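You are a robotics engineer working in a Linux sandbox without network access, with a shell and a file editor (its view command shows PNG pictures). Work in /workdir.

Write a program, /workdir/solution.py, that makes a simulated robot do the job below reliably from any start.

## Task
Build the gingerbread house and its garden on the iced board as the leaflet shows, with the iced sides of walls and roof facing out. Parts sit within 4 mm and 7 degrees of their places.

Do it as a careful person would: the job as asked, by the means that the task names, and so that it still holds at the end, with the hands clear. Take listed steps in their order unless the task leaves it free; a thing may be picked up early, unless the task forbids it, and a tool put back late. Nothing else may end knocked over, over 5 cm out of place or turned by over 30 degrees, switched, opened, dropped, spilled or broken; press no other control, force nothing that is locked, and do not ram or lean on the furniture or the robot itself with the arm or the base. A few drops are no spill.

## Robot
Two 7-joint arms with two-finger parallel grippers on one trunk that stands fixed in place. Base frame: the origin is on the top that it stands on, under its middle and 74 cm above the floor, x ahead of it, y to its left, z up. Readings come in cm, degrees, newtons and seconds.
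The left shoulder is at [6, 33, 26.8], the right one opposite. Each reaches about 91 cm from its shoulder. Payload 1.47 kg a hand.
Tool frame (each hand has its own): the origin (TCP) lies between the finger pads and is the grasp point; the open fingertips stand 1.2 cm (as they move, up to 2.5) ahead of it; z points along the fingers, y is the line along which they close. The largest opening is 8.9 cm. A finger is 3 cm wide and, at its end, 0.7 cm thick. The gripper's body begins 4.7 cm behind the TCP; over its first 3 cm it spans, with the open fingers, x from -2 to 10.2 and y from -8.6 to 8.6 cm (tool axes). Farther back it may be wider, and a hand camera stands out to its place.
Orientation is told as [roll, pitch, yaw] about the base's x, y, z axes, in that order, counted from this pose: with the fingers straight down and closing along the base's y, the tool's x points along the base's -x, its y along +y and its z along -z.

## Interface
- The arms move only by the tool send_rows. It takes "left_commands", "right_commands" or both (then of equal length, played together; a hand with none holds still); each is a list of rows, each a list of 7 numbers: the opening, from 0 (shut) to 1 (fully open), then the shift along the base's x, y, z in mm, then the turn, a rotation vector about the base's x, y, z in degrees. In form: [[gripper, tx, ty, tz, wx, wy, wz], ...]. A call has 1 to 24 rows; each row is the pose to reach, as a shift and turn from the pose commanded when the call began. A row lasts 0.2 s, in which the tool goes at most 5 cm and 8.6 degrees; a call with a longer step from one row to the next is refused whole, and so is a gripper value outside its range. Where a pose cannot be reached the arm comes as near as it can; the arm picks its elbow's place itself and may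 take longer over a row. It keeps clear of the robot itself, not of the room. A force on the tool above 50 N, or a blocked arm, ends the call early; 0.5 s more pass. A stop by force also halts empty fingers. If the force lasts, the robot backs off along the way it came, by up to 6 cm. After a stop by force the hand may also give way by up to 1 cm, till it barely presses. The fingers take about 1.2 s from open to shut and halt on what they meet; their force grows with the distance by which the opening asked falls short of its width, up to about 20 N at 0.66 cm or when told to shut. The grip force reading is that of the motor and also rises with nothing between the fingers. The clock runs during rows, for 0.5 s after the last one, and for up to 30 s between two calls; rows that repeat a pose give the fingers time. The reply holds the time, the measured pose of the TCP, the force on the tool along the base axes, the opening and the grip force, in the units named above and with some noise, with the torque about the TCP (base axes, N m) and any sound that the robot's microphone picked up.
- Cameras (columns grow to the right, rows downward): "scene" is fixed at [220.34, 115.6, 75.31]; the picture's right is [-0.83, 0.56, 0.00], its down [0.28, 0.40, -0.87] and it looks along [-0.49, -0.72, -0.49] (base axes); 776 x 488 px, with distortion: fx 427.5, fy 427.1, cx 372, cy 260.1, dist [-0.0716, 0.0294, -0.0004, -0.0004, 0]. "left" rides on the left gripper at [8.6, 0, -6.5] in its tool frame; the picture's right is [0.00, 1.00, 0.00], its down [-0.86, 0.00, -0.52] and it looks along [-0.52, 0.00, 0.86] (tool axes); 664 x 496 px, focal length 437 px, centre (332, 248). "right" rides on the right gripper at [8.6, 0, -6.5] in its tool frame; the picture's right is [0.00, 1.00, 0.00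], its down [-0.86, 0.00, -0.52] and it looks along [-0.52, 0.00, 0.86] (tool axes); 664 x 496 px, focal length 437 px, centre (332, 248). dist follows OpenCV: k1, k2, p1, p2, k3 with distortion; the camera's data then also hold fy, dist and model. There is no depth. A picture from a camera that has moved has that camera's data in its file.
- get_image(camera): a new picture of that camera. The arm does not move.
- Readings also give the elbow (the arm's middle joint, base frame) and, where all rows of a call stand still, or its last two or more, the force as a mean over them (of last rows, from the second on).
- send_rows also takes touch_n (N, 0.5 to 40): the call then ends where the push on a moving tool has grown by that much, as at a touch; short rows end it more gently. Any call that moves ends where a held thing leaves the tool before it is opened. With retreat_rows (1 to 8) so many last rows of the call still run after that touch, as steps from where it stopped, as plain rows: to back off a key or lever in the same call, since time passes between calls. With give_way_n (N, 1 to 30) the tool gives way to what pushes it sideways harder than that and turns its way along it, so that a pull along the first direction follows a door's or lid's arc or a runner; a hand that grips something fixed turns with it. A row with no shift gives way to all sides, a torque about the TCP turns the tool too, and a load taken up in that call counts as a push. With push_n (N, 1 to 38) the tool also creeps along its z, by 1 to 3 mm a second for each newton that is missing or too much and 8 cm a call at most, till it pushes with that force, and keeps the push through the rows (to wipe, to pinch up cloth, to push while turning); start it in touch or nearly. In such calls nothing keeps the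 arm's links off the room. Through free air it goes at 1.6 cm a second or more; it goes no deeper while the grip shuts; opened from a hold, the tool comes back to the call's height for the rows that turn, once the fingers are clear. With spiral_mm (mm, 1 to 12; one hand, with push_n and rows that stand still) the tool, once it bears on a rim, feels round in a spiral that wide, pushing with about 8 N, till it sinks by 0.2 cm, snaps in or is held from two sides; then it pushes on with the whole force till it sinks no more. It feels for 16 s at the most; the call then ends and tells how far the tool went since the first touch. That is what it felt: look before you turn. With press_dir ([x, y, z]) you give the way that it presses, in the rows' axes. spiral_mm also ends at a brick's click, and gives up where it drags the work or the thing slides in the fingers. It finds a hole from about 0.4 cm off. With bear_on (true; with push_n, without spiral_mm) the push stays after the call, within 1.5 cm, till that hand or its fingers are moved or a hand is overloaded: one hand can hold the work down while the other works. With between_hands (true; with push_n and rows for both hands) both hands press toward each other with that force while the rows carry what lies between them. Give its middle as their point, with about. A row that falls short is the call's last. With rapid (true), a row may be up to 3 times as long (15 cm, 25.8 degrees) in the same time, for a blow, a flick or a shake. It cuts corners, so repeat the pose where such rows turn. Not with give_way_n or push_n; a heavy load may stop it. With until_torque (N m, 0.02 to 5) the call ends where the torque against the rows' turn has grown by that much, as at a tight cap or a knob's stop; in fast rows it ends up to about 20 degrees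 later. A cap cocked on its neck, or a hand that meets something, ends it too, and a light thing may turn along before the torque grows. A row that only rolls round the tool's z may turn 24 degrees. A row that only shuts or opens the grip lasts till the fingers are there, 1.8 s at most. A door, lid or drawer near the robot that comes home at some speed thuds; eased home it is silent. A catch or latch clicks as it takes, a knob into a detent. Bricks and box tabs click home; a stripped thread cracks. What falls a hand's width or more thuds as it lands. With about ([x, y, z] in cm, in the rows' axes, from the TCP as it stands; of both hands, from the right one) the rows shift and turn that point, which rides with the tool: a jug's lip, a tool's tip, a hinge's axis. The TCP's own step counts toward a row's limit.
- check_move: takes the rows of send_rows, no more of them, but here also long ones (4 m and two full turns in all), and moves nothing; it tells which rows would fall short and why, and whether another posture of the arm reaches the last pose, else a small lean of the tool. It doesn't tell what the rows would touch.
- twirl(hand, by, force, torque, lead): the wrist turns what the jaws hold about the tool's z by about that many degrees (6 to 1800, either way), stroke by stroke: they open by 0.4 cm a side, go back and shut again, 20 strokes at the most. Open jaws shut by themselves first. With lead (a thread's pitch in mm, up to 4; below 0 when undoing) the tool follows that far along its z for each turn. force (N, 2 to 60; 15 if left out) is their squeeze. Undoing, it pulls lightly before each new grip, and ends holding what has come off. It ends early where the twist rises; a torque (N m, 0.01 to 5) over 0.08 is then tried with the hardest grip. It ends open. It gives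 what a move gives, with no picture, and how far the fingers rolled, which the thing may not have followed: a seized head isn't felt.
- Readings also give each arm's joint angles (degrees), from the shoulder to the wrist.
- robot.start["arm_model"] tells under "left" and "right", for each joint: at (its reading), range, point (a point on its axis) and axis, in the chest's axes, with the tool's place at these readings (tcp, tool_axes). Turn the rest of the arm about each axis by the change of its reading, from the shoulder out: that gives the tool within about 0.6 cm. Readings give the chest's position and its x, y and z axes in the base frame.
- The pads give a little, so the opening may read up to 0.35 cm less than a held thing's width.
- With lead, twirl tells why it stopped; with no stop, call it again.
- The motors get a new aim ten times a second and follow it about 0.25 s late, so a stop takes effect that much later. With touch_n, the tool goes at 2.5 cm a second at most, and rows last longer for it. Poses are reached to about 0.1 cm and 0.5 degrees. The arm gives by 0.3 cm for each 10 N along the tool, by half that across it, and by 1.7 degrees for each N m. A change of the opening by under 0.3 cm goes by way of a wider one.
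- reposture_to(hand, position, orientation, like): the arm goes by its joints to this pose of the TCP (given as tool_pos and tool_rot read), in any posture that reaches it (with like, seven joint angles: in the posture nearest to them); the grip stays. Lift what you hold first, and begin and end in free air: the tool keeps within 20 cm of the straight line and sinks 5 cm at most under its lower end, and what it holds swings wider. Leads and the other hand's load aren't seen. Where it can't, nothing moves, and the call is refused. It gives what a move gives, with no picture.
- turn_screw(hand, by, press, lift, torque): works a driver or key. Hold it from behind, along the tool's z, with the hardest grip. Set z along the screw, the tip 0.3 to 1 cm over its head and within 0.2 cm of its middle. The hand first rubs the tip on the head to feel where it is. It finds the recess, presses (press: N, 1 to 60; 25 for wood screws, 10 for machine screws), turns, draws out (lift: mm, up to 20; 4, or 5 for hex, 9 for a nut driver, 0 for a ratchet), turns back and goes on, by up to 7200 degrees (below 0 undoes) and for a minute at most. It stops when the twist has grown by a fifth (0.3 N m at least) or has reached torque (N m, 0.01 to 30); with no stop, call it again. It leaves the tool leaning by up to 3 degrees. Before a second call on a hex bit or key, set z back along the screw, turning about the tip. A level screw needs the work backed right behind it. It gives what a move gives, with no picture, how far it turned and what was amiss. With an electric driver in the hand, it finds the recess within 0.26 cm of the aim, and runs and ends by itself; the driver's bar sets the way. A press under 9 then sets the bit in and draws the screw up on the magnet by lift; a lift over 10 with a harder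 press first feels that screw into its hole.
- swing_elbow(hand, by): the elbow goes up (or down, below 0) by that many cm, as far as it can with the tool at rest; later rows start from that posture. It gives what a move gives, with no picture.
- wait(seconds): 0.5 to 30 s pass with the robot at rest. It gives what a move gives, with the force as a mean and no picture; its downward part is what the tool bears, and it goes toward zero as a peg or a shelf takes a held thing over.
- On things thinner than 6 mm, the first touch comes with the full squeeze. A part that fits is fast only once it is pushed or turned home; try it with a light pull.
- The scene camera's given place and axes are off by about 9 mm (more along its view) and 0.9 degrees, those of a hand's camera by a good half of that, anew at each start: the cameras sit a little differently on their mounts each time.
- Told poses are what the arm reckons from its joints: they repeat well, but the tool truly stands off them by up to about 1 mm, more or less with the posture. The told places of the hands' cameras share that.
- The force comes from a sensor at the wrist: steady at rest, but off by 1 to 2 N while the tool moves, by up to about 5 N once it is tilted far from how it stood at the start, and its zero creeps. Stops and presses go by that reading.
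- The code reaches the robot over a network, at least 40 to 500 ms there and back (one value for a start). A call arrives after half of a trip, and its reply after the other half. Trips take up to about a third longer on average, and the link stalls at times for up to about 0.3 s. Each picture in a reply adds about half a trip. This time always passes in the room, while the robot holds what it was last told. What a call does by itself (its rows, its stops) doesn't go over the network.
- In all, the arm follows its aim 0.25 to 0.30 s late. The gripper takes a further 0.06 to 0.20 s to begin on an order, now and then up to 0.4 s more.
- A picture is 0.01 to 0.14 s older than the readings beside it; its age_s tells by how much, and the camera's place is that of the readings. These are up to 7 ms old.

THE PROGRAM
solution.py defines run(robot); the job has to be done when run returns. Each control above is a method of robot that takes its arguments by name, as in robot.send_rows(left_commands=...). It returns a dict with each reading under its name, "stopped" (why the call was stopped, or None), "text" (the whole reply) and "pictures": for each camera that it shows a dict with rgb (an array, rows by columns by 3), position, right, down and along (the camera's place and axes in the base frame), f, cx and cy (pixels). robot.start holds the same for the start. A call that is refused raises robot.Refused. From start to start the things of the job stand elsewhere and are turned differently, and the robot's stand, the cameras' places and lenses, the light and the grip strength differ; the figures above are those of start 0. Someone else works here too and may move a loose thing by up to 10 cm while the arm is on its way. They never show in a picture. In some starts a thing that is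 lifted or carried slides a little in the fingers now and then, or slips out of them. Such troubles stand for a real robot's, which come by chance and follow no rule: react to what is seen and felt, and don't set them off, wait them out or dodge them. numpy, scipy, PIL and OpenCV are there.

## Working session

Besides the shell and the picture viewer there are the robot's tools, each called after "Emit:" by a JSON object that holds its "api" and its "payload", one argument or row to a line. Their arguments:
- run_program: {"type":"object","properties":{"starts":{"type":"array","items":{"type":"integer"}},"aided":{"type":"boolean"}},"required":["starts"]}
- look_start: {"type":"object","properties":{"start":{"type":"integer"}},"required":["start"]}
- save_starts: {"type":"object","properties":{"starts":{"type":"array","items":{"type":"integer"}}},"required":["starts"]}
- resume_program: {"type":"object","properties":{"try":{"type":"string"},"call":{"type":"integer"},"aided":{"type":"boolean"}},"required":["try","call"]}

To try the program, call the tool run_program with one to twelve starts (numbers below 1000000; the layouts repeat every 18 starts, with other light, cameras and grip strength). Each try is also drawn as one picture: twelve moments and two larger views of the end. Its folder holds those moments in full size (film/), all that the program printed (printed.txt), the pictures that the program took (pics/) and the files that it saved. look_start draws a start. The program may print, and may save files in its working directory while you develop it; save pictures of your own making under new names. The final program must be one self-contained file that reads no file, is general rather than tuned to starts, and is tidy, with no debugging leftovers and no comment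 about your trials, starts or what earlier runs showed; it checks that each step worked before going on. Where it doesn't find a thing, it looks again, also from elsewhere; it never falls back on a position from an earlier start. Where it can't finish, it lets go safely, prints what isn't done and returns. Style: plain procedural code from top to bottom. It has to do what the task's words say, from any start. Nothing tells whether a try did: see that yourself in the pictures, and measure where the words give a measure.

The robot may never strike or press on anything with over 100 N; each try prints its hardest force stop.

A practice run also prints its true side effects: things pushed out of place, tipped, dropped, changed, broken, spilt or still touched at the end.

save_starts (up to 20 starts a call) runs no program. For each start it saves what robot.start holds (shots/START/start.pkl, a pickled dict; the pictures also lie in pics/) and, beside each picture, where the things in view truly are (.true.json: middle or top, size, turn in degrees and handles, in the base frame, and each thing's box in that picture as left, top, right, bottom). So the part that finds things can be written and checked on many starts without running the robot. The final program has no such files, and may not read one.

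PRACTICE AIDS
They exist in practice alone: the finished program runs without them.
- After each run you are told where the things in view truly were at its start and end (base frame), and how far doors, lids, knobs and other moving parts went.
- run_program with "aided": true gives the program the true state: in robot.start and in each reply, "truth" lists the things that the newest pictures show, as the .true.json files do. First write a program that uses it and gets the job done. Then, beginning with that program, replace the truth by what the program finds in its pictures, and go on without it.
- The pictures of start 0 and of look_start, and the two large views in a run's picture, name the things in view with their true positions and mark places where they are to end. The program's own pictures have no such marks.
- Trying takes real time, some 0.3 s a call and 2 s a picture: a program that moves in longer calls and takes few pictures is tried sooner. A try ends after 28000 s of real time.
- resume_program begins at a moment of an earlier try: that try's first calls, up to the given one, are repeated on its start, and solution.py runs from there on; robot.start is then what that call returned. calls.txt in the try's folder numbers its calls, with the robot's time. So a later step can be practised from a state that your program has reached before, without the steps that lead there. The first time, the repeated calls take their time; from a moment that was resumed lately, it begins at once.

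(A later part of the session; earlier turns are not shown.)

```bash
cd /workdir && cat src/c_vision.py
```

```text
# ---------------------------------------------------------------- pictures

@lru_cache(maxsize=None)
def hand_shape(gap):
    return shape(dark=finger_pieces(gap) + HAND_BODY[:2])


def take_picture(job, arm):
    picture = job.robot.get_image(camera=arm.hand)["pictures"][arm.hand]
    told = told_camera(picture)
    hands = [SimpleNamespace(shape=hand_shape(round(one.gap, 1)), base=None, local=where(one)) for one in job.arms]
    view = SimpleNamespace(arm=arm, told=told, eye=told @ arm.mount_error, hands=hands,
                           rgb=np.asarray(picture["rgb"], np.float32), focal=picture["f"],
                           centre=np.array([picture["cx"], picture["cy"]]) - 0.5)
    note_background(job, view)
    return view


def note_background(job, view):
    """Marks where a view shows known things, and where these are white."""
    view.covered, view.maps = silhouettes(view, job.things, 4), {}
    view.whites = silhouettes(view, [thing for thing in job.things if thing.kind in ("board", "leaflet")], 2)


def project(view, points, eye=None):
    """The pixels at which points of the base frame show."""
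    eye = view.eye if eye is None else eye
    seen = (points - eye[:3, 3]) @ eye[:3, :3]
    return seen[..., :2] / np.maximum(seen[..., 2:], 0.5) * view.focal + view.centre


def on_plane(view, pixel, height):
    ray = view.eye[:3, :3] @ np.r_[(pixel - view.centre) / view.focal, 1]
    return view.eye[:3, 3] + ray * (height - view.eye[2, 3]) / min(ray[2], -0.05)


def sample(image, pixels):
    """The values of an image at a grid of pixels; zero outside."""
    return cv2.remap(image, np.asarray(pixels, np.float32), None, cv2.INTER_LINEAR)


def in_picture(view, pixels, margin=0):
    return ((pixels >= margin) & (pixels <= np.array(view.rgb.shape[1::-1]) - 1 - margin)).all(-1)


def blur(image, sigma):
    return cv2.GaussianBlur(image, (0, 0), sigma)


def morph(image, operation, size, outline=cv2.MORPH_RECT):
    return cv2.morphologyEx(image, operation, cv2.getStructuringElement(outline, (int(size) | 1,) * 2))


def bridged(image, length):
    """A map from 0 to 1 with the straight gaps up to a length filled."""
    image, half, results = morph(np.uint8(255 * image), cv2.MORPH_DILATE, 3), int(length / 2), []
    for end in np.round(ring(half, count=24)[:12, :2]).astype(int):
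        line = cv2.line(np.zeros((2 * half + 1,) * 2, np.uint8), (half + end).tolist(), (half - end).tolist(), 1)
        results.append(cv2.morphologyEx(image, cv2.MORPH_CLOSE, line | line[::-1, ::-1]))
    return np.max(results, 0) / 255


def ramp(values, zero, one):
    return np.clip((values - zero) / (one - zero), 0, 1)


def silhouettes(view, things, widened=0):
    """A mask of the pixels that the things cover."""
    mask = np.zeros(view.rgb.shape[:2], np.uint8)
    for thing in things:
        for piece in thing.shape.pieces:
            corners = carry(where(thing), piece.corners)
            if ((corners - view.eye[:3, 3]) @ view.eye[:3, 2]).min() > 1:
                cv2.fillConvexPoly(mask, cv2.convexHull(project(view, corners).round().astype(np.int32)), 1)
    return morph(mask, cv2.MORPH_DILATE, 2 * widened) > 0


def hidden(eye, points, things, margin=0.0):
    """Which points can't be seen from the eye because one of the things is in the way."""
    result = np.zeros(len(points), bool)
    for thing in things:
        to_thing = inverse(where(thing))
        starts, end = carry(to_thing, points), point_of(to_thing, eye[:3, 3])
        for piece in thing.shape.pieces:
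            outside = starts @ piece.planes[:, :3].T + piece.planes[:, 3] - margin
            rate = (end - starts) @ piece.planes[:, :3].T + 1e-9
            enters = np.where(rate < 0, -outside / rate, 0).max(1)
            leaves = np.where(rate > 0, -outside / rate, 1).min(1)
            result |= np.maximum(enters, 0.005) < leaves
    return result


def table_light(light, bare, size):
    """How light the bare table is round each pixel."""
    level = np.median(light[bare]) if bare.mean() > 0.01 else 5.1
    bare, window = np.float32(bare & (light > level - 0.25)), (int(size), int(size))
    return level + cv2.blur(np.minimum(light - level, 0.2) * bare, window) / (cv2.blur(bare, window) + 0.05)


def colour_map(view, colour):
    """For each pixel, from 0 to 1, how much it looks like one of the kit's colours."""
    if not view.maps:
        red, green, blue = np.moveaxis(np.log(blur(view.rgb, 0.8) + 8), 2, 0)
        light = (red + green + blue) / 3
        grey = (np.abs(red - green) < 0.15) & (np.abs(green - blue) < 0.15) & (light > 4.6)
        cast = [np.median(tint[grey]) if grey.mean() > 0.03 else 0 for tint in (red - green, green - blue)]
        reddish, yellowish = red - green - cast[0], green - blue - cast[1]
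        plain, lit = ramp(np.hypot(reddish, yellowish), 0.35, 0.15), ramp(np.maximum(red, green), 3.4, 3.8)
        per_cm = view.focal * -min(view.eye[2, 2], -0.5) / max(view.eye[2, 3] - 2, 12)
        bright = ramp(light - table_light(light, grey & ~view.covered, 9 * per_cm), 0.08, 0.22) * plain
        bright[view.whites] *= 0.3
        stripes = ramp(reddish - 2 * np.abs(yellowish), 0.04, 0.16) * ramp(red, 4.6, 5.0)
        redder, yellower = (tint - morph(tint, cv2.MORPH_OPEN, 7) for tint in (reddish, yellowish))
        spiral = ramp(redder - 1.5 * yellower, 0.03, 0.09) * ramp(red, 4.4, 4.7) * (yellowish < 0.25)
        paper = morph(blue, cv2.MORPH_CLOSE, 5 * per_cm)
        baked = ramp(reddish + 0.15 * (red - 5), 0.35, 0.47) * ramp(yellowish - 0.4 * reddish, 0.0, 0.15)
        view.maps.update(
            brown=baked * ramp(reddish, 0.95, 0.75), orange=baked * ramp(red, 4.5, 4.8),
            white=np.maximum(bright, 0.4 * plain * ramp(light, 4.5, 4.8)),
            wood=ramp(np.abs(reddish) + np.abs(yellowish), 0.2, 0.55) * lit,
            green=ramp(-reddish, 0.05, 0.35) * lit,
            red=ramp(reddish - 0.5 * np.abs(yellowish), 0.2, 0.4) * ramp(yellowish, -0.3, -0.1) * ramp(red, 3.9, 4.3),
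            purple=ramp(-yellowish, 0.0, 0.4) * ramp(reddish, 0.1, 0.3) * lit,
            stripes=stripes, ink=ramp(paper - blue, 0.3, 1.1) * ramp(paper, 4.7, 5.1),
            candy=np.max([bright, morph(stripes, cv2.MORPH_CLOSE, 0.5 * per_cm), bridged(spiral, 2.2 * per_cm)], 0))
    return view.maps[colour].astype(np.float32, copy=False)


# ---------------------------------------------------------------- fitting shapes to pictures

def edges_near(view, points, normals, inside, reach):
    """Looks along each normal for the place where the map `inside` falls off.

    Gives a mask of the points for which there is one, and the pixels of the edges.
    """
    steps = np.arange(-reach - 3, reach + 3.01, 0.5)
    start, rows = project(view, points), np.arange(len(points))
    lines = start[:, None] + normals[:, None] * steps[:, None]
    values = cv2.blur(sample(inside, lines), (3, 1))
    fall = values[:, :-12] + values[:, 3:-9] - values[:, 9:-3] - values[:, 12:]
    rough = np.argmax(fall * (1 - 0.5 * (steps[6:-6] / reach) ** 2), axis=1)
    change = np.linalg.norm(np.gradient(cv2.GaussianBlur(sample(view.rgb, lines), (9, 1), 1.5), axis=1), axis=2)
    peak = rough + 2 + np.argmax(change[rows[:, None], rough[:, None] + np.arange(2, 11)], axis=1)
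    before, at, after = (change[rows, peak + k] for k in (-1, 0, 1))
    fine = steps[peak] + np.clip(0.25 * (after - before) / np.maximum(2 * at - before - after, 1e-3), -0.5, 0.5)
    found = (fall[rows, rough] > 0.6) & in_picture(view, lines).all(1)
    return found, start + normals * fine[:, None]


def outline(view, form, frame, spacing):
    """Points of a shape on its outline in a view, with outward normals in the picture and colours."""
    points, normals, colours = [np.zeros((0, 3))], [np.zeros((0, 2))], []
    for piece in form.pieces:
        pixels = project(view, carry(frame, piece.corners))
        order = cv2.convexHull(pixels.astype(np.float32), returnPoints=False)[:, 0]
        order = np.r_[order, order[0]]
        sides = np.diff(pixels[order], axis=0)
        way = np.r_[0, np.cumsum(np.linalg.norm(sides, axis=1))]
        marks = np.arange(1, way[-1], max(spacing, way[-1] / 250))
        points.append(np.transpose([np.interp(marks, way, column) for column in piece.corners[order].T]))
        normals.append(unit(sides[np.searchsorted(way, marks) - 1][:, ::-1] * (1, -1)))
        colours += [piece.colour] * len(marks)
    points, normals = np.vstack(points), np.vstack(normals)
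    beside = carry(frame, points) + 0.1 * normals @ view.eye[:3, :2].T
    beyond = beside + 20 * unit(beside - view.eye[:3, 3])
    colours, free = np.array(colours), ~hidden(view.eye, beside, [SimpleNamespace(shape=form, base=None, local=frame)])
    for colour in set(colours):
        alike = SimpleNamespace(pieces=[piece for piece in form.pieces if piece.colour == colour])
        free &= (colours != colour) | ~hidden(view.eye, beyond, [SimpleNamespace(shape=alike, base=None, local=frame)])
    return points[free], normals[free], colours[free]


def rims():
    """Points on the rims of the board's slots and holes, with their outward directions."""
    points, outward = [], []
    for x, y, diameter in HOLES:
        points += list(ring(diameter / 2, DECK, 16) + (x, y, 0))
        outward += list(ring(1, count=16))
    for (x, y, *size), (across, along), side in product(SLOTS, ((X, Y), (Y, X)), (-1, 1)):
        half = np.r_[size, 0] / 2
        for way in np.linspace(0.22 - half @ along, half @ along - 0.22, int(3 + 2 * half @ along)):
            points.append((x, y, DECK) + side * across * half + way * along)
            outward.append(side * across)
    return np.array(points), np.array(outward)


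RIMS = rims()


def lookalikes(job, thing):
    """The things against which a baked part has no outline, among them the insides of the board's slots."""
    baked = [one for one in job.things if one.shape.pieces[0].colour in ("brown", "orange")]
    if all(one is not thing for one in baked):
        return []
    return [one for one in baked if one is not thing] + [SimpleNamespace(shape=CUTS, base=job.board, local=np.eye(4))]


def edge_marks(job, view, thing, reach):
    """The edges of a thing that a view shows near where its record has them.

    A close view counts as if it were taken from farther away, as the camera's place is not exact.
    """
    frame = where(thing)
    zoom = np.clip(24 / np.linalg.norm(middle_of(thing) - view.eye[:3, 3]), 1, 2.5)
    if thing.kind == "board":
        points, outward = RIMS
        along = project(view, carry(frame, points + 0.01 * np.cross(outward, Z))) - project(view, carry(frame, points))
        normals, colours, zoom = unit(along[:, ::-1] * (1, -1)), np.full(len(points), "ink"), 1
    else:
        points, normals, colours = outline(view, thing.shape, frame, 3.5 * zoom)
    placed, reach = carry(frame, points), round(reach * zoom)
    visible = in_picture(view, project(view, placed), reach + 3)
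    column, row = (project(view, placed) + 3 * normals)[visible].round().astype(int).T
    visible[visible] = ~silhouettes(view, lookalikes(job, thing), 3)[row, column]
    visible[visible] = ~hidden(view.eye, placed[visible], things_but(job, thing), 0.12)
    visible[visible] = ~hidden(view.eye, placed[visible], view.hands, 0.12)
    found, pixels = np.zeros(len(points), bool), np.zeros((len(points), 2))
    for colour in set(colours[visible]):
        these = visible & (colours == colour)
        found[these], pixels[these] = edges_near(view, placed[these], normals[these], colour_map(view, colour), reach)
    return SimpleNamespace(view=view, points=placed[found], pixels=pixels[found], normals=normals[found] / zoom,
                           sought=visible.sum())


def misses(marks, motion=np.eye(4), eye=None):
    """By how many pixels the model's edges, after a motion, lie outside the ones that were seen."""
    return ((project(marks.view, carry(motion, marks.points), eye) - marks.pixels) * marks.normals).sum(1)


def agreement(job, views, things, within=1.8):
    """How many of the edge points in sight lie where the records have them, out of how many, and their share."""
    seen = [edge_marks(job, view, thing, within + 1.2) for view in views for thing in things]
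    count = sum((1 / (1 + (misses(marks) / within) ** 4)).sum() for marks in seen)
    sought = sum(marks.sought for marks in seen)
    return SimpleNamespace(count=count, sought=sought, share=count / max(sought, 15))


def fit(job, views, thing, leeway, reaches=(8, 5, 3), riders=(), axes=np.eye(3), pivot=None):
    """Moves the record of a thing onto its edges in the views, and tells how well they agree.

    The leeway is how far it may be off along and about the given axes. Riders move with it.
    """
    start, pivot = where(thing), thing.shape.middle if pivot is None else pivot

    def moved(x):
        change = x[:6] * leeway
        return nudged(start, np.r_[axes @ change[:3], axes @ change[3:]], pivot)

    def residuals(x, seen, undo):
        return np.concatenate([misses(marks, moved(x) @ undo) + 0.15 * x[6] for marks in seen])

    x = np.zeros(7)
    for reach in reaches:
        seen = [edge_marks(job, view, one, reach) for view in views for one in (thing, *riders)]
        x = solve(residuals, x, reach / 4, seen, inverse(where(thing)))
        note_pose(thing, moved(x), thing.base)
    return agreement(job, views, (thing, *riders))


def solve(residuals, x, scale, *arguments):
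    """Least squares that discounts outliers and holds each unknown to about one unit."""
    for _ in range(6):
        now = residuals(x, *arguments)
        slopes = np.transpose([(residuals(x + 1e-3 * step, *arguments) - now) / 1e-3 for step in np.eye(len(x))])
        weighted = slopes.T / (scale ** 2 + now ** 2)
        x = x - np.linalg.solve(weighted @ slopes + np.eye(len(x)), weighted @ now + x)
    return x


def evidence(job, views, part):
    """For each view and colour of a part: from -1 to 1, how much each pixel speaks for the part being there."""
    maps = []
    for view in views:
        others = [thing for thing in things_but(job, part) if thing.kind not in DECKS]
        free = ~silhouettes(view, others + lookalikes(job, part) + view.hands, 3)
        for colour in sorted(set(part.shape.facets.colours)):
            filled = morph(colour_map(view, colour), cv2.MORPH_CLOSE, 5)
            maps.append((view, colour, np.float32((2 * filled - 1) * free)))
    return maps


def likeness(maps, form, frames):
    """For many poses of a shape: how much of its colours the views show where it would be."""
    facet, scores = form.facets, 0.0
    for view, colour, image in maps:
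        these = facet.colours == colour
        points = carry(frames, facet.points[these])
        normals = facet.normals[these] @ np.swapaxes(frames[:, :3, :3], 1, 2)
        facing = np.maximum((unit(view.eye[:3, 3] - points) * normals).sum(2), 0)
        scores += (sample(image, project(view, points)) * facing).sum(1)
    return 4 * scores / len(facet.points) / len(maps) * len(set(facet.colours))


def search(maps, form, guesses, leeway, axes=np.eye(3), keep=4):
    """The likeliest poses of a shape, best first, by refining the best guesses in ever smaller steps."""
    guesses, random, found = np.array(guesses), np.random.default_rng(0), []
    scores = np.concatenate([likeness(maps, form, some) for some in np.array_split(guesses, len(guesses) // 300 + 1)])
    for _ in range(min(keep, len(guesses))):
        best = guesses[np.argmax(scores)]
        scores[(guesses[:, :3, :3] * best[:3, :3]).sum((1, 2)) > 2.6] -= 1
        for scale in 0.8 ** np.arange(12):
            changes = random.normal(size=(50, 6)) * leeway * scale
            changes[0] = 0
            changes = np.c_[changes[:, :3] @ axes.T, changes[:, 3:] @ axes.T]
            tried = likeness(maps, form, nudged(best, changes, form.middle))
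            best = nudged(best, changes[np.argsort(-tried)[:4]].mean(0), form.middle)
        found.append((likeness(maps, form, best[None])[0], best))
    return sorted(found, key=lambda entry: -entry[0])


def calibrate(job, arm, views):
    """Finds how a hand's camera really sits, from views of the board with the wrist turned."""
    start_board, start_error = where(job.board), arm.mount_error

    def unpack(x):
        return (nudged(start_board, x[:6] * (1, 1, 0.01, 0.02, 0.02, 3)),
                start_error @ nudged(np.eye(4), x[6:12] * (0.5, 0.5, 0.5, 1, 1, 1)))

    def residuals(x, seen, undo):
        board, error = unpack(x)
        return np.concatenate([misses(marks, board @ back, marks.view.told @ error) + 0.3 * x[12]
                               for marks, back in zip(seen, undo)])

    seen, undo = [], []
    for view in views:
        job.board.local = locate([view], board_pattern(), start_board)[1]
        if fit(job, [view], job.board, (1, 1, 0.5, 1, 1, 3), (6, 4, 3)).share > 0.5:
            seen.append(edge_marks(job, view, job.board, 3))
            undo.append(inverse(job.board.local))
    job.board.local = start_board
    if len(seen) < 3:
        return False
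    x = np.zeros(13)
    for scale in (10, 1):
        x = solve(residuals, x, scale, seen, undo)
    job.board.local, arm.mount_error = unpack(x)
    return np.median(np.abs(residuals(x, seen, undo))) < 0.7


# ---------------------------------------------------------------- finding the large things

PLAN_CORNER, PLAN_SIZE, PLAN_SCALE = np.array([-20, -100]), (120, 200), 2.5


def plan_view(views, colour, height):
    """A colour's map as seen from straight above at a height: rows along x, columns along y."""
    cells = np.indices((np.array(PLAN_SIZE) * PLAN_SCALE).astype(int)).transpose(1, 2, 0) / PLAN_SCALE + PLAN_CORNER
    points = np.dstack([cells, np.full(cells.shape[:2], height)])
    total, weight = 0.0, 1e-3
    for view in views:
        pixels, free = project(view, points), np.float32(~silhouettes(view, view.hands, 25))
        total = total + sample(blur(colour_map(view, colour), 1.5) * free, pixels)
        weight = weight + sample(free, pixels)
    return total / weight


def locate(views, pattern, near=None):
    """The score and the pose on the table at which a pattern matches the views best.

    A pattern is a list of layers: a colour, a height, spots that have the colour, spots that don't.
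    """
    plans = [blur(plan_view(views, colour, height), 0.8) for colour, height, _, _ in pattern]
    radius = int(max(np.linalg.norm(np.r_[have, lack], axis=1).max() for _, _, have, lack in pattern) * PLAN_SCALE) + 2
    yaws = np.arange(0, 360, 4) if near is None else angle_about(Z, X, near[:3, 0]) + np.arange(-4, 5, 2)
    best = (-np.inf, None)
    for yaw in yaws:
        score = 0.0
        for plan, (_, _, have, lack) in zip(plans, pattern):
            kernel = np.zeros((2 * radius + 1,) * 2, np.float32)
            for spots, sign in ((have, 1), (lack, -1)):
                cells = np.round(spots @ spin(Z, yaw)[:2, :2].T * PLAN_SCALE).astype(int) + radius
                np.add.at(kernel, tuple(cells.T), sign / len(spots) / len(pattern))
            score = score + cv2.filter2D(plan, -1, kernel, borderType=cv2.BORDER_CONSTANT)
        if score.max() > best[0]:
            cell = np.array(np.unravel_index(score.argmax(), score.shape))
            best = (score.max(), shift(*(cell / PLAN_SCALE + PLAN_CORNER)) @ turn(Z, yaw))
    return best


def patch(x, y, width, depth, spacing=0.4):
    return np.array(list(product(np.linspace(x - width / 2, x + width / 2, int(width / spacing) + 2),
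                                 np.linspace(y - depth / 2, y + depth / 2, int(depth / spacing) + 2))))


def surround(x, y, width, depth, by):
    spots = patch(0, 0, width + 2 * by, depth + 2 * by)
    return spots[(np.abs(spots) > (width / 2, depth / 2)).any(1)] + (x, y)


def board_pattern():
    cuts = SLOTS + [(x, y, 0.85 * diameter, 0.85 * diameter) for x, y, diameter in HOLES]
    return [("ink", DECK, np.vstack([patch(x, y, w - 0.3, d - 0.3) for x, y, w, d in cuts]),
             np.vstack([surround(x, y, w + 1, d + 1, 1.2) for x, y, w, d in cuts]))]


def rack_pattern(kind):
    width, depth, _ = SHAPES[kind].high - SHAPES[kind].low
    packed = [(SHAPES[part], x, y) for part, x, y, _ in PACKED[kind]]
    layers = [("wood", DECK, surround(0, 0, width - 6, depth - 6, 2.7), surround(0, 0, width + 1, depth + 1, 1.5))]
    for colour in sorted({form.pieces[0].colour for form, _, _ in packed} & {"brown", "green", "purple"}):
        cuts = [(x, y, form.high[0], form.high[1]) for form, x, y in packed if form.pieces[0].colour == colour]
        layers.append((colour, 3.2, np.vstack([patch(*cut) for cut in cuts]), patch(0, 0, width, depth, 1.0)))
    return layers


def leaflet_pattern():
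    """The title and the rows of drawings, by their height on the sheet, their middles and their width."""
    rows = [(4.5, (-16.2, -2.5, 11.9), 2.5), (13.5, (-16, 0, 8.2, 16.2), 2.0), (22, (-7.3, 0.3, 8, 16), 2.0),
            (28.4, (-14, -6, 2, 7), 6.0)]
    layers = []
    for height, middles, width in rows:
        _, y, z = point_of(LEAFLET_SHEET, (0, 0, height))
        blanks = (14, 17, 19) if height > 27 else (-10, 5.5, 18.5) if height < 9 else (-20.3, -12, -4, 4, 12)
        layers.append(("ink", z, np.vstack([patch(x, y, width, 0.5) for x in middles]),
                       np.vstack([patch(x, y, 0.8, 1.0) for x in blanks])))
    return layers


PATTERNS = {"leaflet": (leaflet_pattern(), 0.27), "board": (board_pattern(), 0.2),
            "house rack": (rack_pattern("house rack"), 0.45), "garden rack": (rack_pattern("garden rack"), 0.5)}
```

```bash
cd /workdir && cat src/d_finding.py
```

```text
# ---------------------------------------------------------------- looking

SURVEY_SPOTS = [[(50, -42), (45, -10), (22, -8), (48, 15), (48, 46), (24, 52), (16, 12)],
                [(60, 55), (30, 32), (60, 20), (60, -15), (28, -28), (35, -55)]]
NOWHERE = shift(40, 30, -50)    # the record of a part that has not been found


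def arms_by_nearness(job, spot):
    return sorted(job.arms, key=lambda arm: np.linalg.norm(arm.points[0, :2] - spot[:2]))


def look_at(job, arm, spot, distances, slants, worth=lambda eye: 0.0):
    """Takes a picture of a spot from a side that is worth it and easy to reach; None if there is none."""
    options = []
    for (rank, distance), slant, yaw in product(enumerate(distances), slants, range(0, 360, 30)):
        eye = turn(Z, yaw) @ turn(Y, 31 - slant) @ DOWN @ arm.mount
        eye[:3, 3] = spot - distance * eye[:3, 2]
        options.append((rank + abs(slant - slants[0]) / 12 - worth(eye), eye @ inverse(arm.mount)))
    reachable = []
    for cost, tool in sorted(options, key=lambda option: option[0]):
        posture = best_posture(job, arm, tool, arm.posture) if len(reachable) < 8 else None
        if posture is not None and moving_clearance(job, arm, [posture]) > 1.6:
            effort = awkwardness(arm, posture)[0] / 2 + np.abs(posture - arm.posture).max() / 100
            reachable.append((cost + effort, posture))
    for _, posture in sorted(reachable, key=lambda option: option[0]):
        if travel(job, arm, posture):
            return take_picture(job, arm)
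    return None


def look_alone(job, spot, *how):
    """The same with whichever arm can do it, while the other one keeps out of the way."""
    for arm in arms_by_nearness(job, spot):
        park(job, other_arm(job, arm))
        view = look_at(job, arm, spot, *how)
        if view is not None:
            return view
    return None


def look_round(job, spots, slants=(0, 15, 31)):
    views = [look_alone(job, np.r_[spot, 0], (52,), slants) for spot in spots]
    return [view for view in views if view is not None]


def share_in_sight(job, eye, part, hands=()):
    points = carry(where(part), part.shape.facets.points[::6])
    return 1 - hidden(eye, points, [*things_but(job, part), *hands]).mean()


def in_slot(part):
    """Whether a flat part stands in a slot of a rack or of the board, which fixes its pose there."""
    return getattr(part.base, "kind", None) in DECKS and part.shape.high[1] < 0.4


def fit_deck(job, views, deck):
    riders = [part for part in things_on(job, deck) if in_slot(part) and deck.kind in PACKED]
    return fit(job, views, deck, (0.3, 0.3, 0.08, 0.05, 0.05, 0.7), riders=riders).share


def align(job, view, deck):
    """Corrects where a view was taken from, so that it agrees with the record of the board or of a rack."""
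    known = deck.local
    fit_deck(job, [view], deck)
    view.eye, deck.local = known @ inverse(deck.local) @ view.eye, known


def note_large_things(job, views, kinds):
    """Records those of the large things that the views show. True if they show all."""
    for kind in kinds:
        pattern, least = PATTERNS[kind]
        score, frame = locate(views, pattern)
        if score > least and kind in job.large:
            job.large[kind].local = frame
        elif score > least:
            job.large[kind] = add_thing(job, kind, frame)
    for arm in job.arms if "leaflet" in job.large else []:
        arm.swing = free_swing(job, arm)
    return all(kind in job.large for kind in kinds)


def roll_and_look(job, arm, angles):
    return [take_picture(job, arm) for angle in angles if travel(job, arm, np.r_[arm.posture[:6], angle])]


def calibrate_over_board(job, arm, survey_views):
    park(job, other_arm(job, arm))
    middle, views = middle_of(job.board) * (1, 1, 0), [view for view in survey_views if view.arm is arm]
    for drawn_in, height in product((0, 4, 8, 12), (19, 24)):
        spot = middle + height * Z + drawn_in * unit((arm.points[0] - middle) * (1, 1, 0))
        postures = [best_posture(job, arm, pose(spot) @ turn(Z, yaw) @ DOWN) for yaw in range(0, 360, 90)]
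        postures = sorted((q for q in postures if q is not None), key=lambda q: q[6])
        if postures and travel(job, arm, postures[0]):
            views += roll_and_look(job, arm, (-110, 0, 110))
            if calibrate(job, arm, views):
                return True
    return False


def survey(job):
    """Finds the leaflet, the board and the racks, and calibrates the cameras. Gives the views, or None."""
    views = []
    for arm in job.arms:
        glide(job, arm, shift(z=max(0, 35 - where(arm)[2, 3])) @ where(arm), step=4)
        eyes = {roll: tool_at(arm, np.r_[arm.posture[:6], roll]) @ arm.mount for roll in range(-160, 161, 20)}
        views += roll_and_look(job, arm, [max(eyes, key=lambda roll: point_of(inverse(eyes[roll]), 15 * X)[2])])
    note_large_things(job, views, ["leaflet"])
    for spots in SURVEY_SPOTS:
        views += look_round(job, spots)
        if note_large_things(job, views, PATTERNS):
            break
    if not all(kind in job.large for kind in DECKS):
        return None
    job.board = job.large["board"]
    if not all(calibrate_over_board(job, arm, views) for arm in job.arms):
        return None
    for view in views:
        view.eye = view.told @ view.arm.mount_error
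    for kind, parts in PACKED.items():
        rack = job.large[kind]
        for part, *spot in parts:
            add_thing(job, part, pose(spot), rack)
        fit(job, views, rack, (1.5, 1.5, 0.02, 0.01, 0.01, 3), (14, 8, 5, 3), things_on(job, rack))
    add_thing(job, "clutter", where(job.large["house rack"]))
    for view in views:
        note_background(job, view)
    return views


# ---------------------------------------------------------------- finding loose parts

SIDES_UP = [np.eye(4), turn(X, 90), turn(X, -90), turn(Y, 90), turn(Y, -90), turn(X, 180)]


def ground(job, spot):
    """The height of the surface under a spot."""
    decks = [job.large[kind] for kind in DECKS]
    return DECK if clearance(np.array([[spot[0], spot[1], DECK / 2, 0]]), decks, table=False) < 0 else 0.0


def resting(job, form, spot, attitude):
    """The pose of a shape that rests in this attitude with its middle over a spot."""
    height = ground(job, spot) - carry(attitude, form.corners)[:, 2].min()
    return pose(np.r_[spot[:2] - point_of(attitude, form.middle)[:2], height]) @ attitude


def sightings(job, views, part):
    """Where the views show something like the part that nothing else accounts for: scores and poses."""
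    form, found = part.shape, []
    colour = "stripes" if part.kind == "cane" else form.pieces[0].colour
    heights = [np.ptp(carry(side, form.corners)[:, 2]) for side in SIDES_UP]
    attitudes = [turn(Z, yaw) @ side for side, height in zip(SIDES_UP, heights) if height < 1.8 * min(heights)
                 for yaw in range(0, 360, 15)]
    offsets = pose(np.r_[[(0, 0, 0)], ring(1.3, count=6), ring(2.6, count=12)], np.tile(np.eye(3), (19, 1, 1)))
    for view in views:
        maps = evidence(job, [view], part)
        mask = np.uint8((colour_map(view, colour) > 0.6) & (morph(np.abs(maps[0][2]), cv2.MORPH_ERODE, 5) > 0))
        _, _, stats, middles = cv2.connectedComponentsWithStats(morph(mask, cv2.MORPH_CLOSE, 15))
        for blob in np.argsort(-stats[1:, cv2.CC_STAT_AREA])[:8] + 1:
            spot = on_plane(view, middles[blob], 1 + ground(job, on_plane(view, middles[blob], 2)))
            if stats[blob, cv2.CC_STAT_AREA] >= 10 and -5 < spot[0] < 85 and abs(spot[1]) < 90:
                level = np.array([resting(job, form, spot, attitude) for attitude in attitudes])
                guesses = (offsets[:, None] @ level).reshape(-1, 4, 4)
                found += search(maps, form, guesses, (0.6, 0.6, 0.2, 3, 3, 10), keep=2)[:1]
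    return sorted((entry for entry in found if entry[0] > 0.25), key=lambda entry: -entry[0])


def pin_down(job, views, part):
    """Finds the full pose of a part in views from different sides, near its record. True if it is there."""
    form, maps, rough = part.shape, evidence(job, views, part), middle_of(part)
    starts = [frame for _, frame in sightings(job, views, part)
              if np.linalg.norm(point_of(frame, form.middle) - rough) < 4]
    tumbles = np.c_[np.zeros((600, 3)), Rotation.random(600, random_state=0).as_rotvec(degrees=True)]
    tumbles[0] = 0
    guesses = np.concatenate([nudged(start, tumbles, form.middle) for start in [where(part)] + starts[:3]])
    results = []
    for _, frame in search(maps, form, guesses, (0.7, 0.7, 0.7, 15, 15, 15), keep=8)[:3]:
        note_pose(part, frame, part.base)
        agreeing = fit(job, views, part, (0.4, 0.4, 0.4, 8, 8, 8), (6, 4, 3, 3)).share
        results.append((agreeing * likeness(maps, form, where(part)[None])[0], where(part)))
    score, frame = max(results, key=lambda result: result[0])
    note_pose(part, frame, part.base)
    settle(job, views, part)
    return score > 0.3


def settle(job, views, part):
    """Makes the record of a part exactly level if it lies nearly so."""
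    frame, form = where(part), part.shape
    up = frame[:3, :3] @ np.round(frame[2, :3] * 0.6)
    tilt = np.cross(up, Z)
    level = resting(job, form, middle_of(part), pose(axes=Rotation.from_rotvec(tilt).as_matrix() @ frame[:3, :3]))
    if up[2] > 0.993 and close_to(frame, level, 0.4, 8, form.middle):
        note_pose(part, level, part.base)
        fit(job, views, part, (0.3, 0.3, 0.01, 0.05, 0.05, 5), (4, 3))


def examine(job, part):
    """Looks at a loose part closely from two sides and records its pose. True if it is there."""
    views = []

    def worth(eye):
        spread = min([np.linalg.norm(eye[:3, 2] - view.eye[:3, 2]) for view in views] + [0.7])
        return 8 * share_in_sight(job, eye, part) + 12 * spread

    for _ in range(2):
        view = look_alone(job, middle_of(part), (25, 33, 42), (25, 12, 38), worth)
        if view is None:
            return False
        views.append(view)
    return pin_down(job, views, part)


def find(job, part, views):
    """Finds a loose part in the views or, failing that, by looking round again."""
    for spots in [[]] + SURVEY_SPOTS:
        views, tried = look_round(job, spots, (22, 10, 31)) if spots else views, []
        note_pose(part, NOWHERE, None)
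        for _, frame in sightings(job, views, part):
            if len(tried) < 4 and not any(close_to(frame, other, 3, 180, part.shape.middle) for other in tried):
                tried.append(frame)
                note_pose(part, frame, None)
                part.lost = not examine(job, part)
                if not part.lost:
                    return
    note_pose(part, NOWHERE, None)
    part.lost = True
```

```bash
cd /workdir && cat src/e_planning.py
```

```text
# ---------------------------------------------------------------- planning a move

def either_way(frame, ways=2):
    return [frame @ turn(Z, yaw) for yaw in range(0, 360, 360 // ways)]


def place(name, kind, poses, lift=1.2, let_go=None, base="board"):
    """A place on the board: the poses that are right there, and those in which a part may be let go."""
    return SimpleNamespace(name=name, kind=kind, poses=poses, let_go=let_go or poses, lift=lift, base=base)


def roof_place(name, side):
    """The roof's lower edge rests in the gables' hooks; the ridge stays raised where a finger needs room."""
    seated = shift(0, 3.6, 11.8) @ turn(Z, 90 * side) @ turn(X, PITCH - 90) @ shift(0, -0.35, -7.75)
    raised_by = [seated @ shift(0, 0.35, 0.7 * np.sin(np.radians(angle))) @ turn(X, angle) @ shift(0, -0.35)
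                 for angle in (1, 13)]
    return place(name, "roof", [seated], 1.2, raised_by)


def leaflet_steps():
    sides = (("left", -1), ("right", 1))
    return [
        place("gable with the window", "back gable", [shift(0, 7.75, SLOT_FLOOR) @ turn(Z, 180)]),
        *[place(f"{name} wall", "wall", [shift(4.65 * side, 3.6, SLOT_FLOOR) @ turn(Z, 90 * side)])
          for name, side in sides],
        place("gable with the doorway", "front gable", [shift(0, -0.55, SLOT_FLOOR)]),
        place("door", "door", either_way(shift(1.8, -2.7, SLOT_FLOOR) @ turn(Z, 90))),
        *[roof_place(f"{name} roof", side) for name, side in sides],
        place("chimney", "chimney", either_way(shift(0, 3.6, 11.58))),
        *[place(f"{name} tree foot", "tree foot", either_way(shift(9.5 * side, -4.4, SLOT_FLOOR)))
          for name, side in sides],
        *[place(f"{name} tree tip", "tree tip", either_way(shift(9.5 * side, -4.4, 1.85) @ turn(Z, 90)), 4.75)
          for name, side in sides],
        *[place(f"{name} candy cane", "cane", [shift(10.2 * side, 5.6, SLOT_FLOOR) @ turn(Z, 90 - 90 * side)])
          for name, side in sides],
        *[place(f"gumdrop {k + 1}", colour + " gumdrop", either_way(shift(3.6 * k - 5.4, -7.7, SLOT_FLOOR), 6))
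          for k, colour in enumerate(("orange", "purple", "purple", "orange"))],
    ]


def holds(closing, width, points, leans, depths, cost=0.0):
    """Ways to hold a part: the tool's pose in the part's frame, the width between the fingers and a cost.

    The fingers close along an axis, lean about it from straight above, and reach past a point by a depth.
    Earlier entries of the lists are the better ones.
    """
    result = []
    for (a, point), (b, lean), (c, depth) in product(enumerate(points), enumerate(leans), enumerate(depths)):
        for angle, flip in product({lean, -lean}, (1, -1)):
            along = spin(closing, angle) @ -Z
            axes = np.transpose([np.cross(flip * closing, along), flip * closing, along])
            result.append(SimpleNamespace(tool=pose(point + (depth - fingertip(width)) * along, axes), width=width,
                                          cost=cost + 0.5 * (a + b + c)))
    return result


UPRIGHT = (0, 15, 30)
HOLDS = {
    "back gable": holds(Y, 0.7, [(0, 0, 10)], UPRIGHT, [2.0]),
    "front gable": holds(Y, 0.7, [(0, 0, 10)], UPRIGHT, [2.0]),
    "wall": holds(Y, 0.7, [(0, 0, 5.2)], UPRIGHT, [1.8]),
    "roof": holds(Y, 0.7, [(0, 0, 7.0)], UPRIGHT, [2.0, 1.3]),
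    "door": holds(Y, 0.7, [(x, 0, 4.2) for x in (0, 0.6, -0.6)], UPRIGHT, [1.1]),
    "tree foot": holds(Y, 0.6, [(0, 0, 4.0)], UPRIGHT, [1.5]),
    "tree tip": holds(Y, 0.6, [(2.05, 0, 3.2), (-2.05, 0, 3.2)], [0], [1.5]),
    "chimney": holds(Y, 2.56, [(0, 0, 3.2)], (0, 20, 40, 60, 80), [1.2, 0.5])
    + holds(X, 3.76, [(0, 0, 3.2)], (0, 20, 40, 60, 80), [1.2, 0.5], 0.3),
    "cane": holds(Y, 0.96, [(0.7, 0, 7.0)], UPRIGHT, [1.6])
    + holds(X, 0.96, [(0, 0, z) for z in (4.2, 3.4)], (90,), [0.38, 0.2])
    + holds(X, 0.96, [(0, 0, z) for z in (4.2, 3.4)], (75,), [0.0]),
}
HOLDS["purple gumdrop"] = HOLDS["orange gumdrop"] = [
    hold for closing in ring(1, count=12)[:6] for hold in holds(closing, 1.8, [(0, 0, 2)], [0], [0.6])]


def backed_off(tool, distance):
    return tool @ shift(z=-distance)


def room_for_hand(job, part, tool, width):
    """How wide the fingers can open round a part, and the room that the hand then has."""
    others = things_but(job, part)
    for extra in (1.4, 0.9, 0.5):
        balls = carry_balls(np.array([tool, backed_off(tool, 2.5)]), hand_balls(round(width + extra, 1)))
        room = clearance(balls, others, table=False, enough=0.6)
        if (balls[:, 2] - balls[:, 3]).min() < 0.03 or room < -0.5:
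            return None, -1.0
        if room > 0.2:
            break
    return width + extra, room


def reach(job, arm, tools, near):
    """Postures in which an arm goes straight through the poses, or None."""
    postures = [best_posture(job, arm, tools[0], near, with_other=False)]
    for tool in tools[1:]:
        options = postures_for(arm, tool)
        if postures[-1] is None or not len(options):
            return None
        changes = np.abs(options - postures[-1]).max(1)
        postures.append(options[np.argmin(changes)])
        if changes.min() > 30 or arm_clearance(job, arm, postures[-1:], with_other=False) < 0.7:
            return None
    return postures


def hover_height(job, part, target, least):
    """How far above its target a part hangs clear of everything."""
    for height in np.arange(least + 1, 13):
        if clearance(part_balls(part, shift(z=height) @ target), things_but(job, part)) > 0.9:
            break
    return height


def ways_to_take(job, part):
    """The holds that a part offers where it is, each with the fingers' opening and the room round them."""
    if in_hand(part):
        return [(SimpleNamespace(tool=inverse(part.local), width=part.base.held_width, cost=0.0), None, 0.6)]
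    ways = [(hold, *room_for_hand(job, part, where(part) @ hold.tool, hold.width))
            for hold in HOLDS[part.kind] if (where(part) @ hold.tool)[2, 2] < -0.3]
    return [way for way in ways if way[2] > 0.03]


def plan_move(job, part, spot):
    """The best way for one hand to take a part and bring it to a place, or None."""
    base, options = where(job.large[spot.base]), []
    strays = [thing for thing in things_but(job, part) if thing.kind in HOLDS and thing.place is None]
    targets = [(frame, hover_height(job, part, base @ frame, spot.lift)) for frame in spot.let_go
               if clearance(part_balls(part, base @ frame), strays, table=False) > 0.2]
    for (hold, gap, room), (target, hover) in product(ways_to_take(job, part), targets):
        release, room_there = room_for_hand(job, part, base @ target @ hold.tool, hold.width)
        cost = hold.cost + 3 * (1.2 - room - room_there) + min(apart(target, one)[1] for one in spot.poses) / 5
        if room_there > 0.03:
            options.append(dict(cost=cost, hold=hold, gap=gap, release=release, target=target, hover=hover))
    best, arms = None, [part.base] if in_hand(part) else job.arms
    for option, arm in product(sorted(options, key=lambda option: option["cost"]), arms):
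        if best is not None and option["cost"] + 1 > best.total:
            break
        taking, placing = where(part) @ option["hold"].tool, base @ option["target"] @ option["hold"].tool
        first = [arm.posture] * 2 if in_hand(part) else reach(job, arm, [backed_off(taking, 6), taking], arm.posture)
        last = first and reach(job, arm, [shift(z=option["hover"] + 3) @ placing, placing], first[0])
        if last:
            total = option["cost"] + awkwardness(arm, [first[1], last[1]]).sum() / 2
            if best is None or total < best.total:
                best = SimpleNamespace(**option, total=total, arm=arm, part=part, spot=spot, first=first, last=last)
    return best
```

```bash
cd /workdir && cat src/f_handling.py src/g_job.py
```

```text
# ---------------------------------------------------------------- taking a part

def steady_squeeze(job, arm):
    readings = [arm.squeeze]
    for _ in range(2):
        note_readings(job, job.robot.wait(seconds=0.5))
        readings.append(arm.squeeze)
    return np.mean(readings)


def holding(job, arm):
    return arm.squeeze > 1.0 or steady_squeeze(job, arm) > 0.5


def grip(job, arm, width, open_gap):
    """Closes the fingers just enough to hold a part. True if they hold it.

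    On a thin part the gripper may give its full squeeze, which breaks a cookie, unless the opening
    asked is barely less than the part. Where the fingers stop varies, so this takes several goes.
    """
    if width < 0.65:
        goes = zip(np.linspace(0.01, 0.025, 30), np.linspace(1.9, 0.4, 30).clip(1.1))
    elif width < 1.3:
        goes = zip(np.linspace(0.06, 0.09, 8), np.linspace(2.2, 1.3, 8))
    else:
        goes = zip((0.18, 0.22, 0.26), (2.5, 2.5, 1.5))
    for k, (short_by, enough) in enumerate(goes):
        set_gap(job, arm, width - short_by)
        if enough - 0.6 < arm.squeeze < 10 and enough < steady_squeeze(job, arm) < 10:
            return abs(arm.gap - width) < 0.25
        set_gap(job, arm, max(open_gap - 0.07 * (k % 5), width + 0.5))
    return False


def still_there(job, view, part):
    """Refines the record of a part from a view just above it. False if it is no longer there."""
    if part.base is not None:
        fit_deck(job, [view], part.base)
    if in_slot(part):
        return agreement([edge_marks(job, view, part, where(part), 7)], 6) > 0.45
    before = where(part)
    agreeing = fit(job, [view], part, (0.3, 0.3, 0.005, 0.02, 0.02, 5), (12, 8, 5, 3))
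    return agreeing > 0.45 and close_to(before, where(part), 0.5, 8 if "gumdrop" not in part.kind else 180)


def reach_round(job, move):
    """Brings the open fingers down round a part, looking on the way that it is still there."""
    arm, part, hold = move.arm, move.part, move.hold
    glide(job, arm, backed_off(where(part) @ hold.tool, 6), gap=move.gap + 2, rest=1)
    if not still_there(job, take_picture(job, arm), part):
        return False
    tool = where(part) @ hold.tool
    glide(job, arm, backed_off(tool, 5), gap=move.gap, rest=1)
    if glide(job, arm, backed_off(tool, 0.6), step=0.35, touch_n=4):
        glide(job, arm, tool, step=0.12, touch_n=3)
    if not close_to(where(arm), tool, 0.25, 2):
        return False
    return in_slot(part) or agreement([edge_marks(job, take_picture(job, arm), part, where(part), 9)], 7) > 0.35


def take(job, move):
    """Picks up a part and lifts it clear. True if the hand then holds it."""
    arm, part, hold = move.arm, move.part, move.hold
    park(job, other_arm(job, arm))
    if not travel(job, arm, move.first[0]):
        return False
    if not (reach_round(job, move) and grip(job, arm, hold.width, move.gap)):
        set_gap(job, arm, max(arm.asked_gap, move.gap))
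        glide(job, arm, tool_at(arm, move.first[0]))
        part.lost = True
        return False
    planned, pads = inverse(hold.tool), hold.tool[:3, 3]
    offset = difference(planned, inverse(where(arm)) @ where(part), pads)
    part.base, part.local, part.place = arm, nudged(planned, offset * (1, 0, 1, 0, 1, 0), pads), None
    arm.held_width = hold.width
    glide(job, arm, *(shift(z=height) @ where(arm) for height in (0.7, 1.5, 6)), step=1.2)
    return True


# ---------------------------------------------------------------- placing a part

IN_HAND_LEEWAY = np.array([0.4, 0.02, 0.4, 0.05, 6, 0.05])
FEELING_ROUND = [[(0, 0)], [(0, 0), (0, 0.08), (0, -0.08)], [(0, 0), (0.08, 0), (-0.08, 0)],
                 [(0.07, 0.07), (-0.07, -0.07)], [(0.07, -0.07), (-0.07, 0.07)], [(0, 0.16), (0, -0.16)],
                 [(0.16, 0), (-0.16, 0)]]


def watch(job, move):
    """Brings the other hand's camera to where it sees the held part from its flat side."""
    arm, part = move.arm, move.part
    hand = SimpleNamespace(shape=hand_shape(round(arm.gap, 1)), base=arm, local=np.eye(4))

    def worth(eye):
        return 8 * share_in_sight(job, eye, part, [hand]) + 8 * min(abs(eye[:3, 2] @ where(arm)[:3, 1]), 0.6)

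    arm.bound_for = move.last
    view = look_at(job, other_arm(job, arm), middle_of(part) - 3 * Z, (30, 38, 48), (55, 45, 65), worth)
    arm.bound_for = []
    return view


def measure_hold(job, views, part):
    """Finds how a part sits in the fingers. It is taken to have slid only where that fits clearly better."""
    axes, known, pads = where(part.base)[:3, :3], where(part), point_of(inverse(part.local), Z)
    least = 1.15 * fit(job, views, part, (0.12, 0.005, 0.05, 0.02, 0.7, 0.02), (6, 4, 3), axes=axes).count + 6
    best, leeway = part.local, np.array([0.4, 0, 0.4, 0, 6, 0])
    for start in (known, search(evidence(job, views, part), part.shape, [known], 2 * leeway, axes)[0][1]):
        note_pose(part, start, part.base)
        result = fit(job, views, part, leeway * (0.4, 0, 0.4, 0, 1, 0), (10, 6, 4, 3), axes=axes, pivot=pads)
        if result.count > least and result.share > 0.5:
            best, least = part.local, result.count + 3
    part.local = best


def aim(job, move, views):
    """Measures the place and how the part sits in the fingers. Gives the tool's pose at the place."""
    base = job.large[move.spot.base]
    fit_deck(job, views[:1], base)
    for view in views[1:]:
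        align(job, view, base)
    measure_hold(job, views, move.part)
    return where(base) @ move.target @ inverse(move.part.local)


def push_home(job, move, tool, offsets):
    """Lowers the part into its place, trying each offset while it meets the rim. True if the hand got down."""
    arm, lift = move.arm, move.spot.lift
    across = unit(where(arm)[:3, 1] * (1, 1, 0))
    for along, aside in offsets:
        aimed = pose(along * np.cross(across, Z) + aside * across) @ tool
        glide(job, arm, shift(z=lift + 0.3) @ aimed, step=0.3, touch_n=4)
        for force in (1.2, 2.0, 3.0):
            glide(job, arm, shift(z=-0.15) @ aimed, step=0.1, touch_n=force)
            if not 0.2 < where(arm)[2, 3] - tool[2, 3] < lift - 0.35:
                break
        if where(arm)[2, 3] - tool[2, 3] < 0.3 or not holding(job, arm):
            return True
        glide(job, arm, shift(z=tool[2, 3] + lift + 0.4 - where(arm)[2, 3]) @ where(arm))
    return False


def insert(job, move, cameras, tool):
    """Fits the held part into its place, looking again after each miss. True once it is seen to be in."""
    arm, part = move.arm, move.part
    glide(job, arm, shift(z=move.hover) @ tool)
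    for offsets in FEELING_ROUND:
        glide(job, arm, shift(z=move.spot.lift + 0.6) @ tool, step=0.4, touch_n=3)
        if not holding(job, arm):
            return False
        tool = aim(job, move, [take_picture(job, one) for one in cameras])
        if push_home(job, move, tool, offsets) and holding(job, arm):
            tool = aim(job, move, [take_picture(job, one) for one in cameras])
            if where(arm)[2, 3] - tool[2, 3] < 0.6:
                return True
            glide(job, arm, shift(z=tool[2, 3] + move.spot.lift + 0.6 - where(arm)[2, 3]) @ where(arm))
    return False


def put(job, move):
    """Carries the held part to its place, fits it and lets go. True if it went home."""
    arm, part, watcher = move.arm, move.part, other_arm(job, move.arm)
    home = False
    if holding(job, arm) and travel(job, arm, move.last[0]) and holding(job, arm):
        views = [view for view in (watch(job, move), take_picture(job, arm))[::-1] if view is not None]
        home = insert(job, move, [view.arm for view in views], aim(job, move, views))
        if home:
            set_gap(job, arm, move.release)
            part.base = job.large[move.spot.base]
            part.local = min(move.spot.poses, key=lambda frame: sum(apart(frame, move.target)))
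            glide(job, arm, backed_off(where(arm), 2.5), step=0.3)
            glide(job, arm, backed_off(where(arm), 5))
            move.views = [take_picture(job, view.arm) for view in views]
        else:
            glide(job, arm, shift(z=tool_at(arm, move.last[0])[2, 3] - where(arm)[2, 3]) @ where(arm), step=1.2)
    if not home and not holding(job, arm):
        note_pose(part, resting(job, part.shape, middle_of(part), turn(X, 90)), None)
        part.lost = True
    park(job, watcher)
    return home
# ---------------------------------------------------------------- the job

def stopovers(job, part):
    """Places in the racks where a part can stand upright for a new grip."""
    if part.kind == "cane":
        poses = [frame for x, y in RACK_HOLES for frame in either_way(shift(x, y, SLOT_FLOOR), 8)]
        return [place("rack", part.kind, poses, base="garden rack")]
    spots = [(rack, spot) for rack, parts in PACKED.items() for kind, *spot in parts if kind == part.kind]
    spots = spots or [("garden rack", (10, 1, DECK)), ("house rack", (0, -2.5, DECK))]
    return [place("rack", part.kind, either_way(pose(spot), 8 if spot[2] == DECK else 2), DECK - spot[2], base=rack)
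            for rack, spot in spots]


def plan_stopover(job, part):
    return next(filter(None, (plan_move(job, part, stopover) for stopover in stopovers(job, part))), None)


def carry_out(job, move):
    return (in_hand(move.part) or take(job, move)) and put(job, move)


def at_place(job, part, spot):
    """Whether the record of a part lies within the task's limits of a place."""
    local = inverse(where(job.board)) @ where(part)
    if "gumdrop" in part.kind:
        return close_to(local, spot.poses[0], 0.4, 180, part.shape.middle) and local[2, 2] > np.cos(np.radians(7))
    return any(close_to(local, frame, 0.4, 7, part.shape.middle) for frame in spot.poses)


def sits_right(job, part, spot, views):
    """Checks in the views that a part sits at its place; in doubt, it takes a closer look."""
    nominal = part.local
    for view in views:
        align(job, view, job.board)
    right = fit(job, views, part, (0.1, 0.1, 0.1, 1.5, 1.5, 2)) > 0.4 and at_place(job, part, spot)
    if not right:
        part.local = nominal
        part.lost = not examine(job, part)
        right = not part.lost and at_place(job, part, spot)
    if right:
        part.local, part.place = nominal, spot
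    else:
        note_pose(part, where(part), None)
        part.place = None
    return right


def next_move(job, spot, regrip):
    """The next move toward filling a place: straight there, or first to where the grip can be changed."""
    parts = [part for part in job.things if part.kind == spot.kind and part.place is None]
    for part in parts:
        if part.lost:
            find(job, part, look_round(job, [middle_of(part)[:2]]))
    parts = [part for part in parts if in_hand(part)] or sorted((p for p in parts if not p.lost), key=in_slot)
    for part in [] if regrip else parts:
        move = plan_move(job, part, spot)
        if move is not None:
            return move
    return next(filter(None, (plan_stopover(job, part) for part in parts)), None)


def fill(job, spot):
    """Does one step of the leaflet. True once the part is seen to sit at its place."""
    regrip = False
    for _ in range(8):
        move = next_move(job, spot, regrip)
        regrip = False
        if move is not None and carry_out(job, move):
            if move.spot is spot and sits_right(job, move.part, spot, move.views):
                return True
        elif move is not None:
            regrip = in_hand(move.part) and move.spot is spot
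    return False


def clear_board(job):
    """Takes stray parts off the board."""
    for part in [thing for thing in job.things if thing.kind in ("chimney", "cane")]:
        for _ in range(3):
            if part.lost:
                find(job, part, look_round(job, [middle_of(part)[:2]]))
            corners = carry(inverse(where(job.board)) @ where(part), part.shape.corners)
            if not in_hand(part) and not (np.abs(corners[:, :2]) < (12.5, 9.5)).all(1).any():
                break
            move = plan_stopover(job, part)
            if move is not None:
                carry_out(job, move)


def build(job, steps):
    views = survey(job)
    if views is None:
        return
    for kind in ("chimney", "cane", "cane"):
        find(job, add_thing(job, kind, NOWHERE), views)
    clear_board(job)
    for spot in steps:
        if not fill(job, spot):
            return


def run(robot):
    job = SimpleNamespace(robot=robot, arms=[load_arm(robot.start, hand) for hand in ("left", "right")],
                          things=[], large={})
    note_readings(job, robot.start)
    add_thing(job, "trunk", np.eye(4))
    steps = leaflet_steps()
    build(job, steps)
    for arm in job.arms:
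        park(job, arm)
    left = [spot.name for spot in steps if not any(thing.place is spot for thing in job.things)]
    print("Not done: " + ", ".join(left) if left else "The house and its garden are built.")
```

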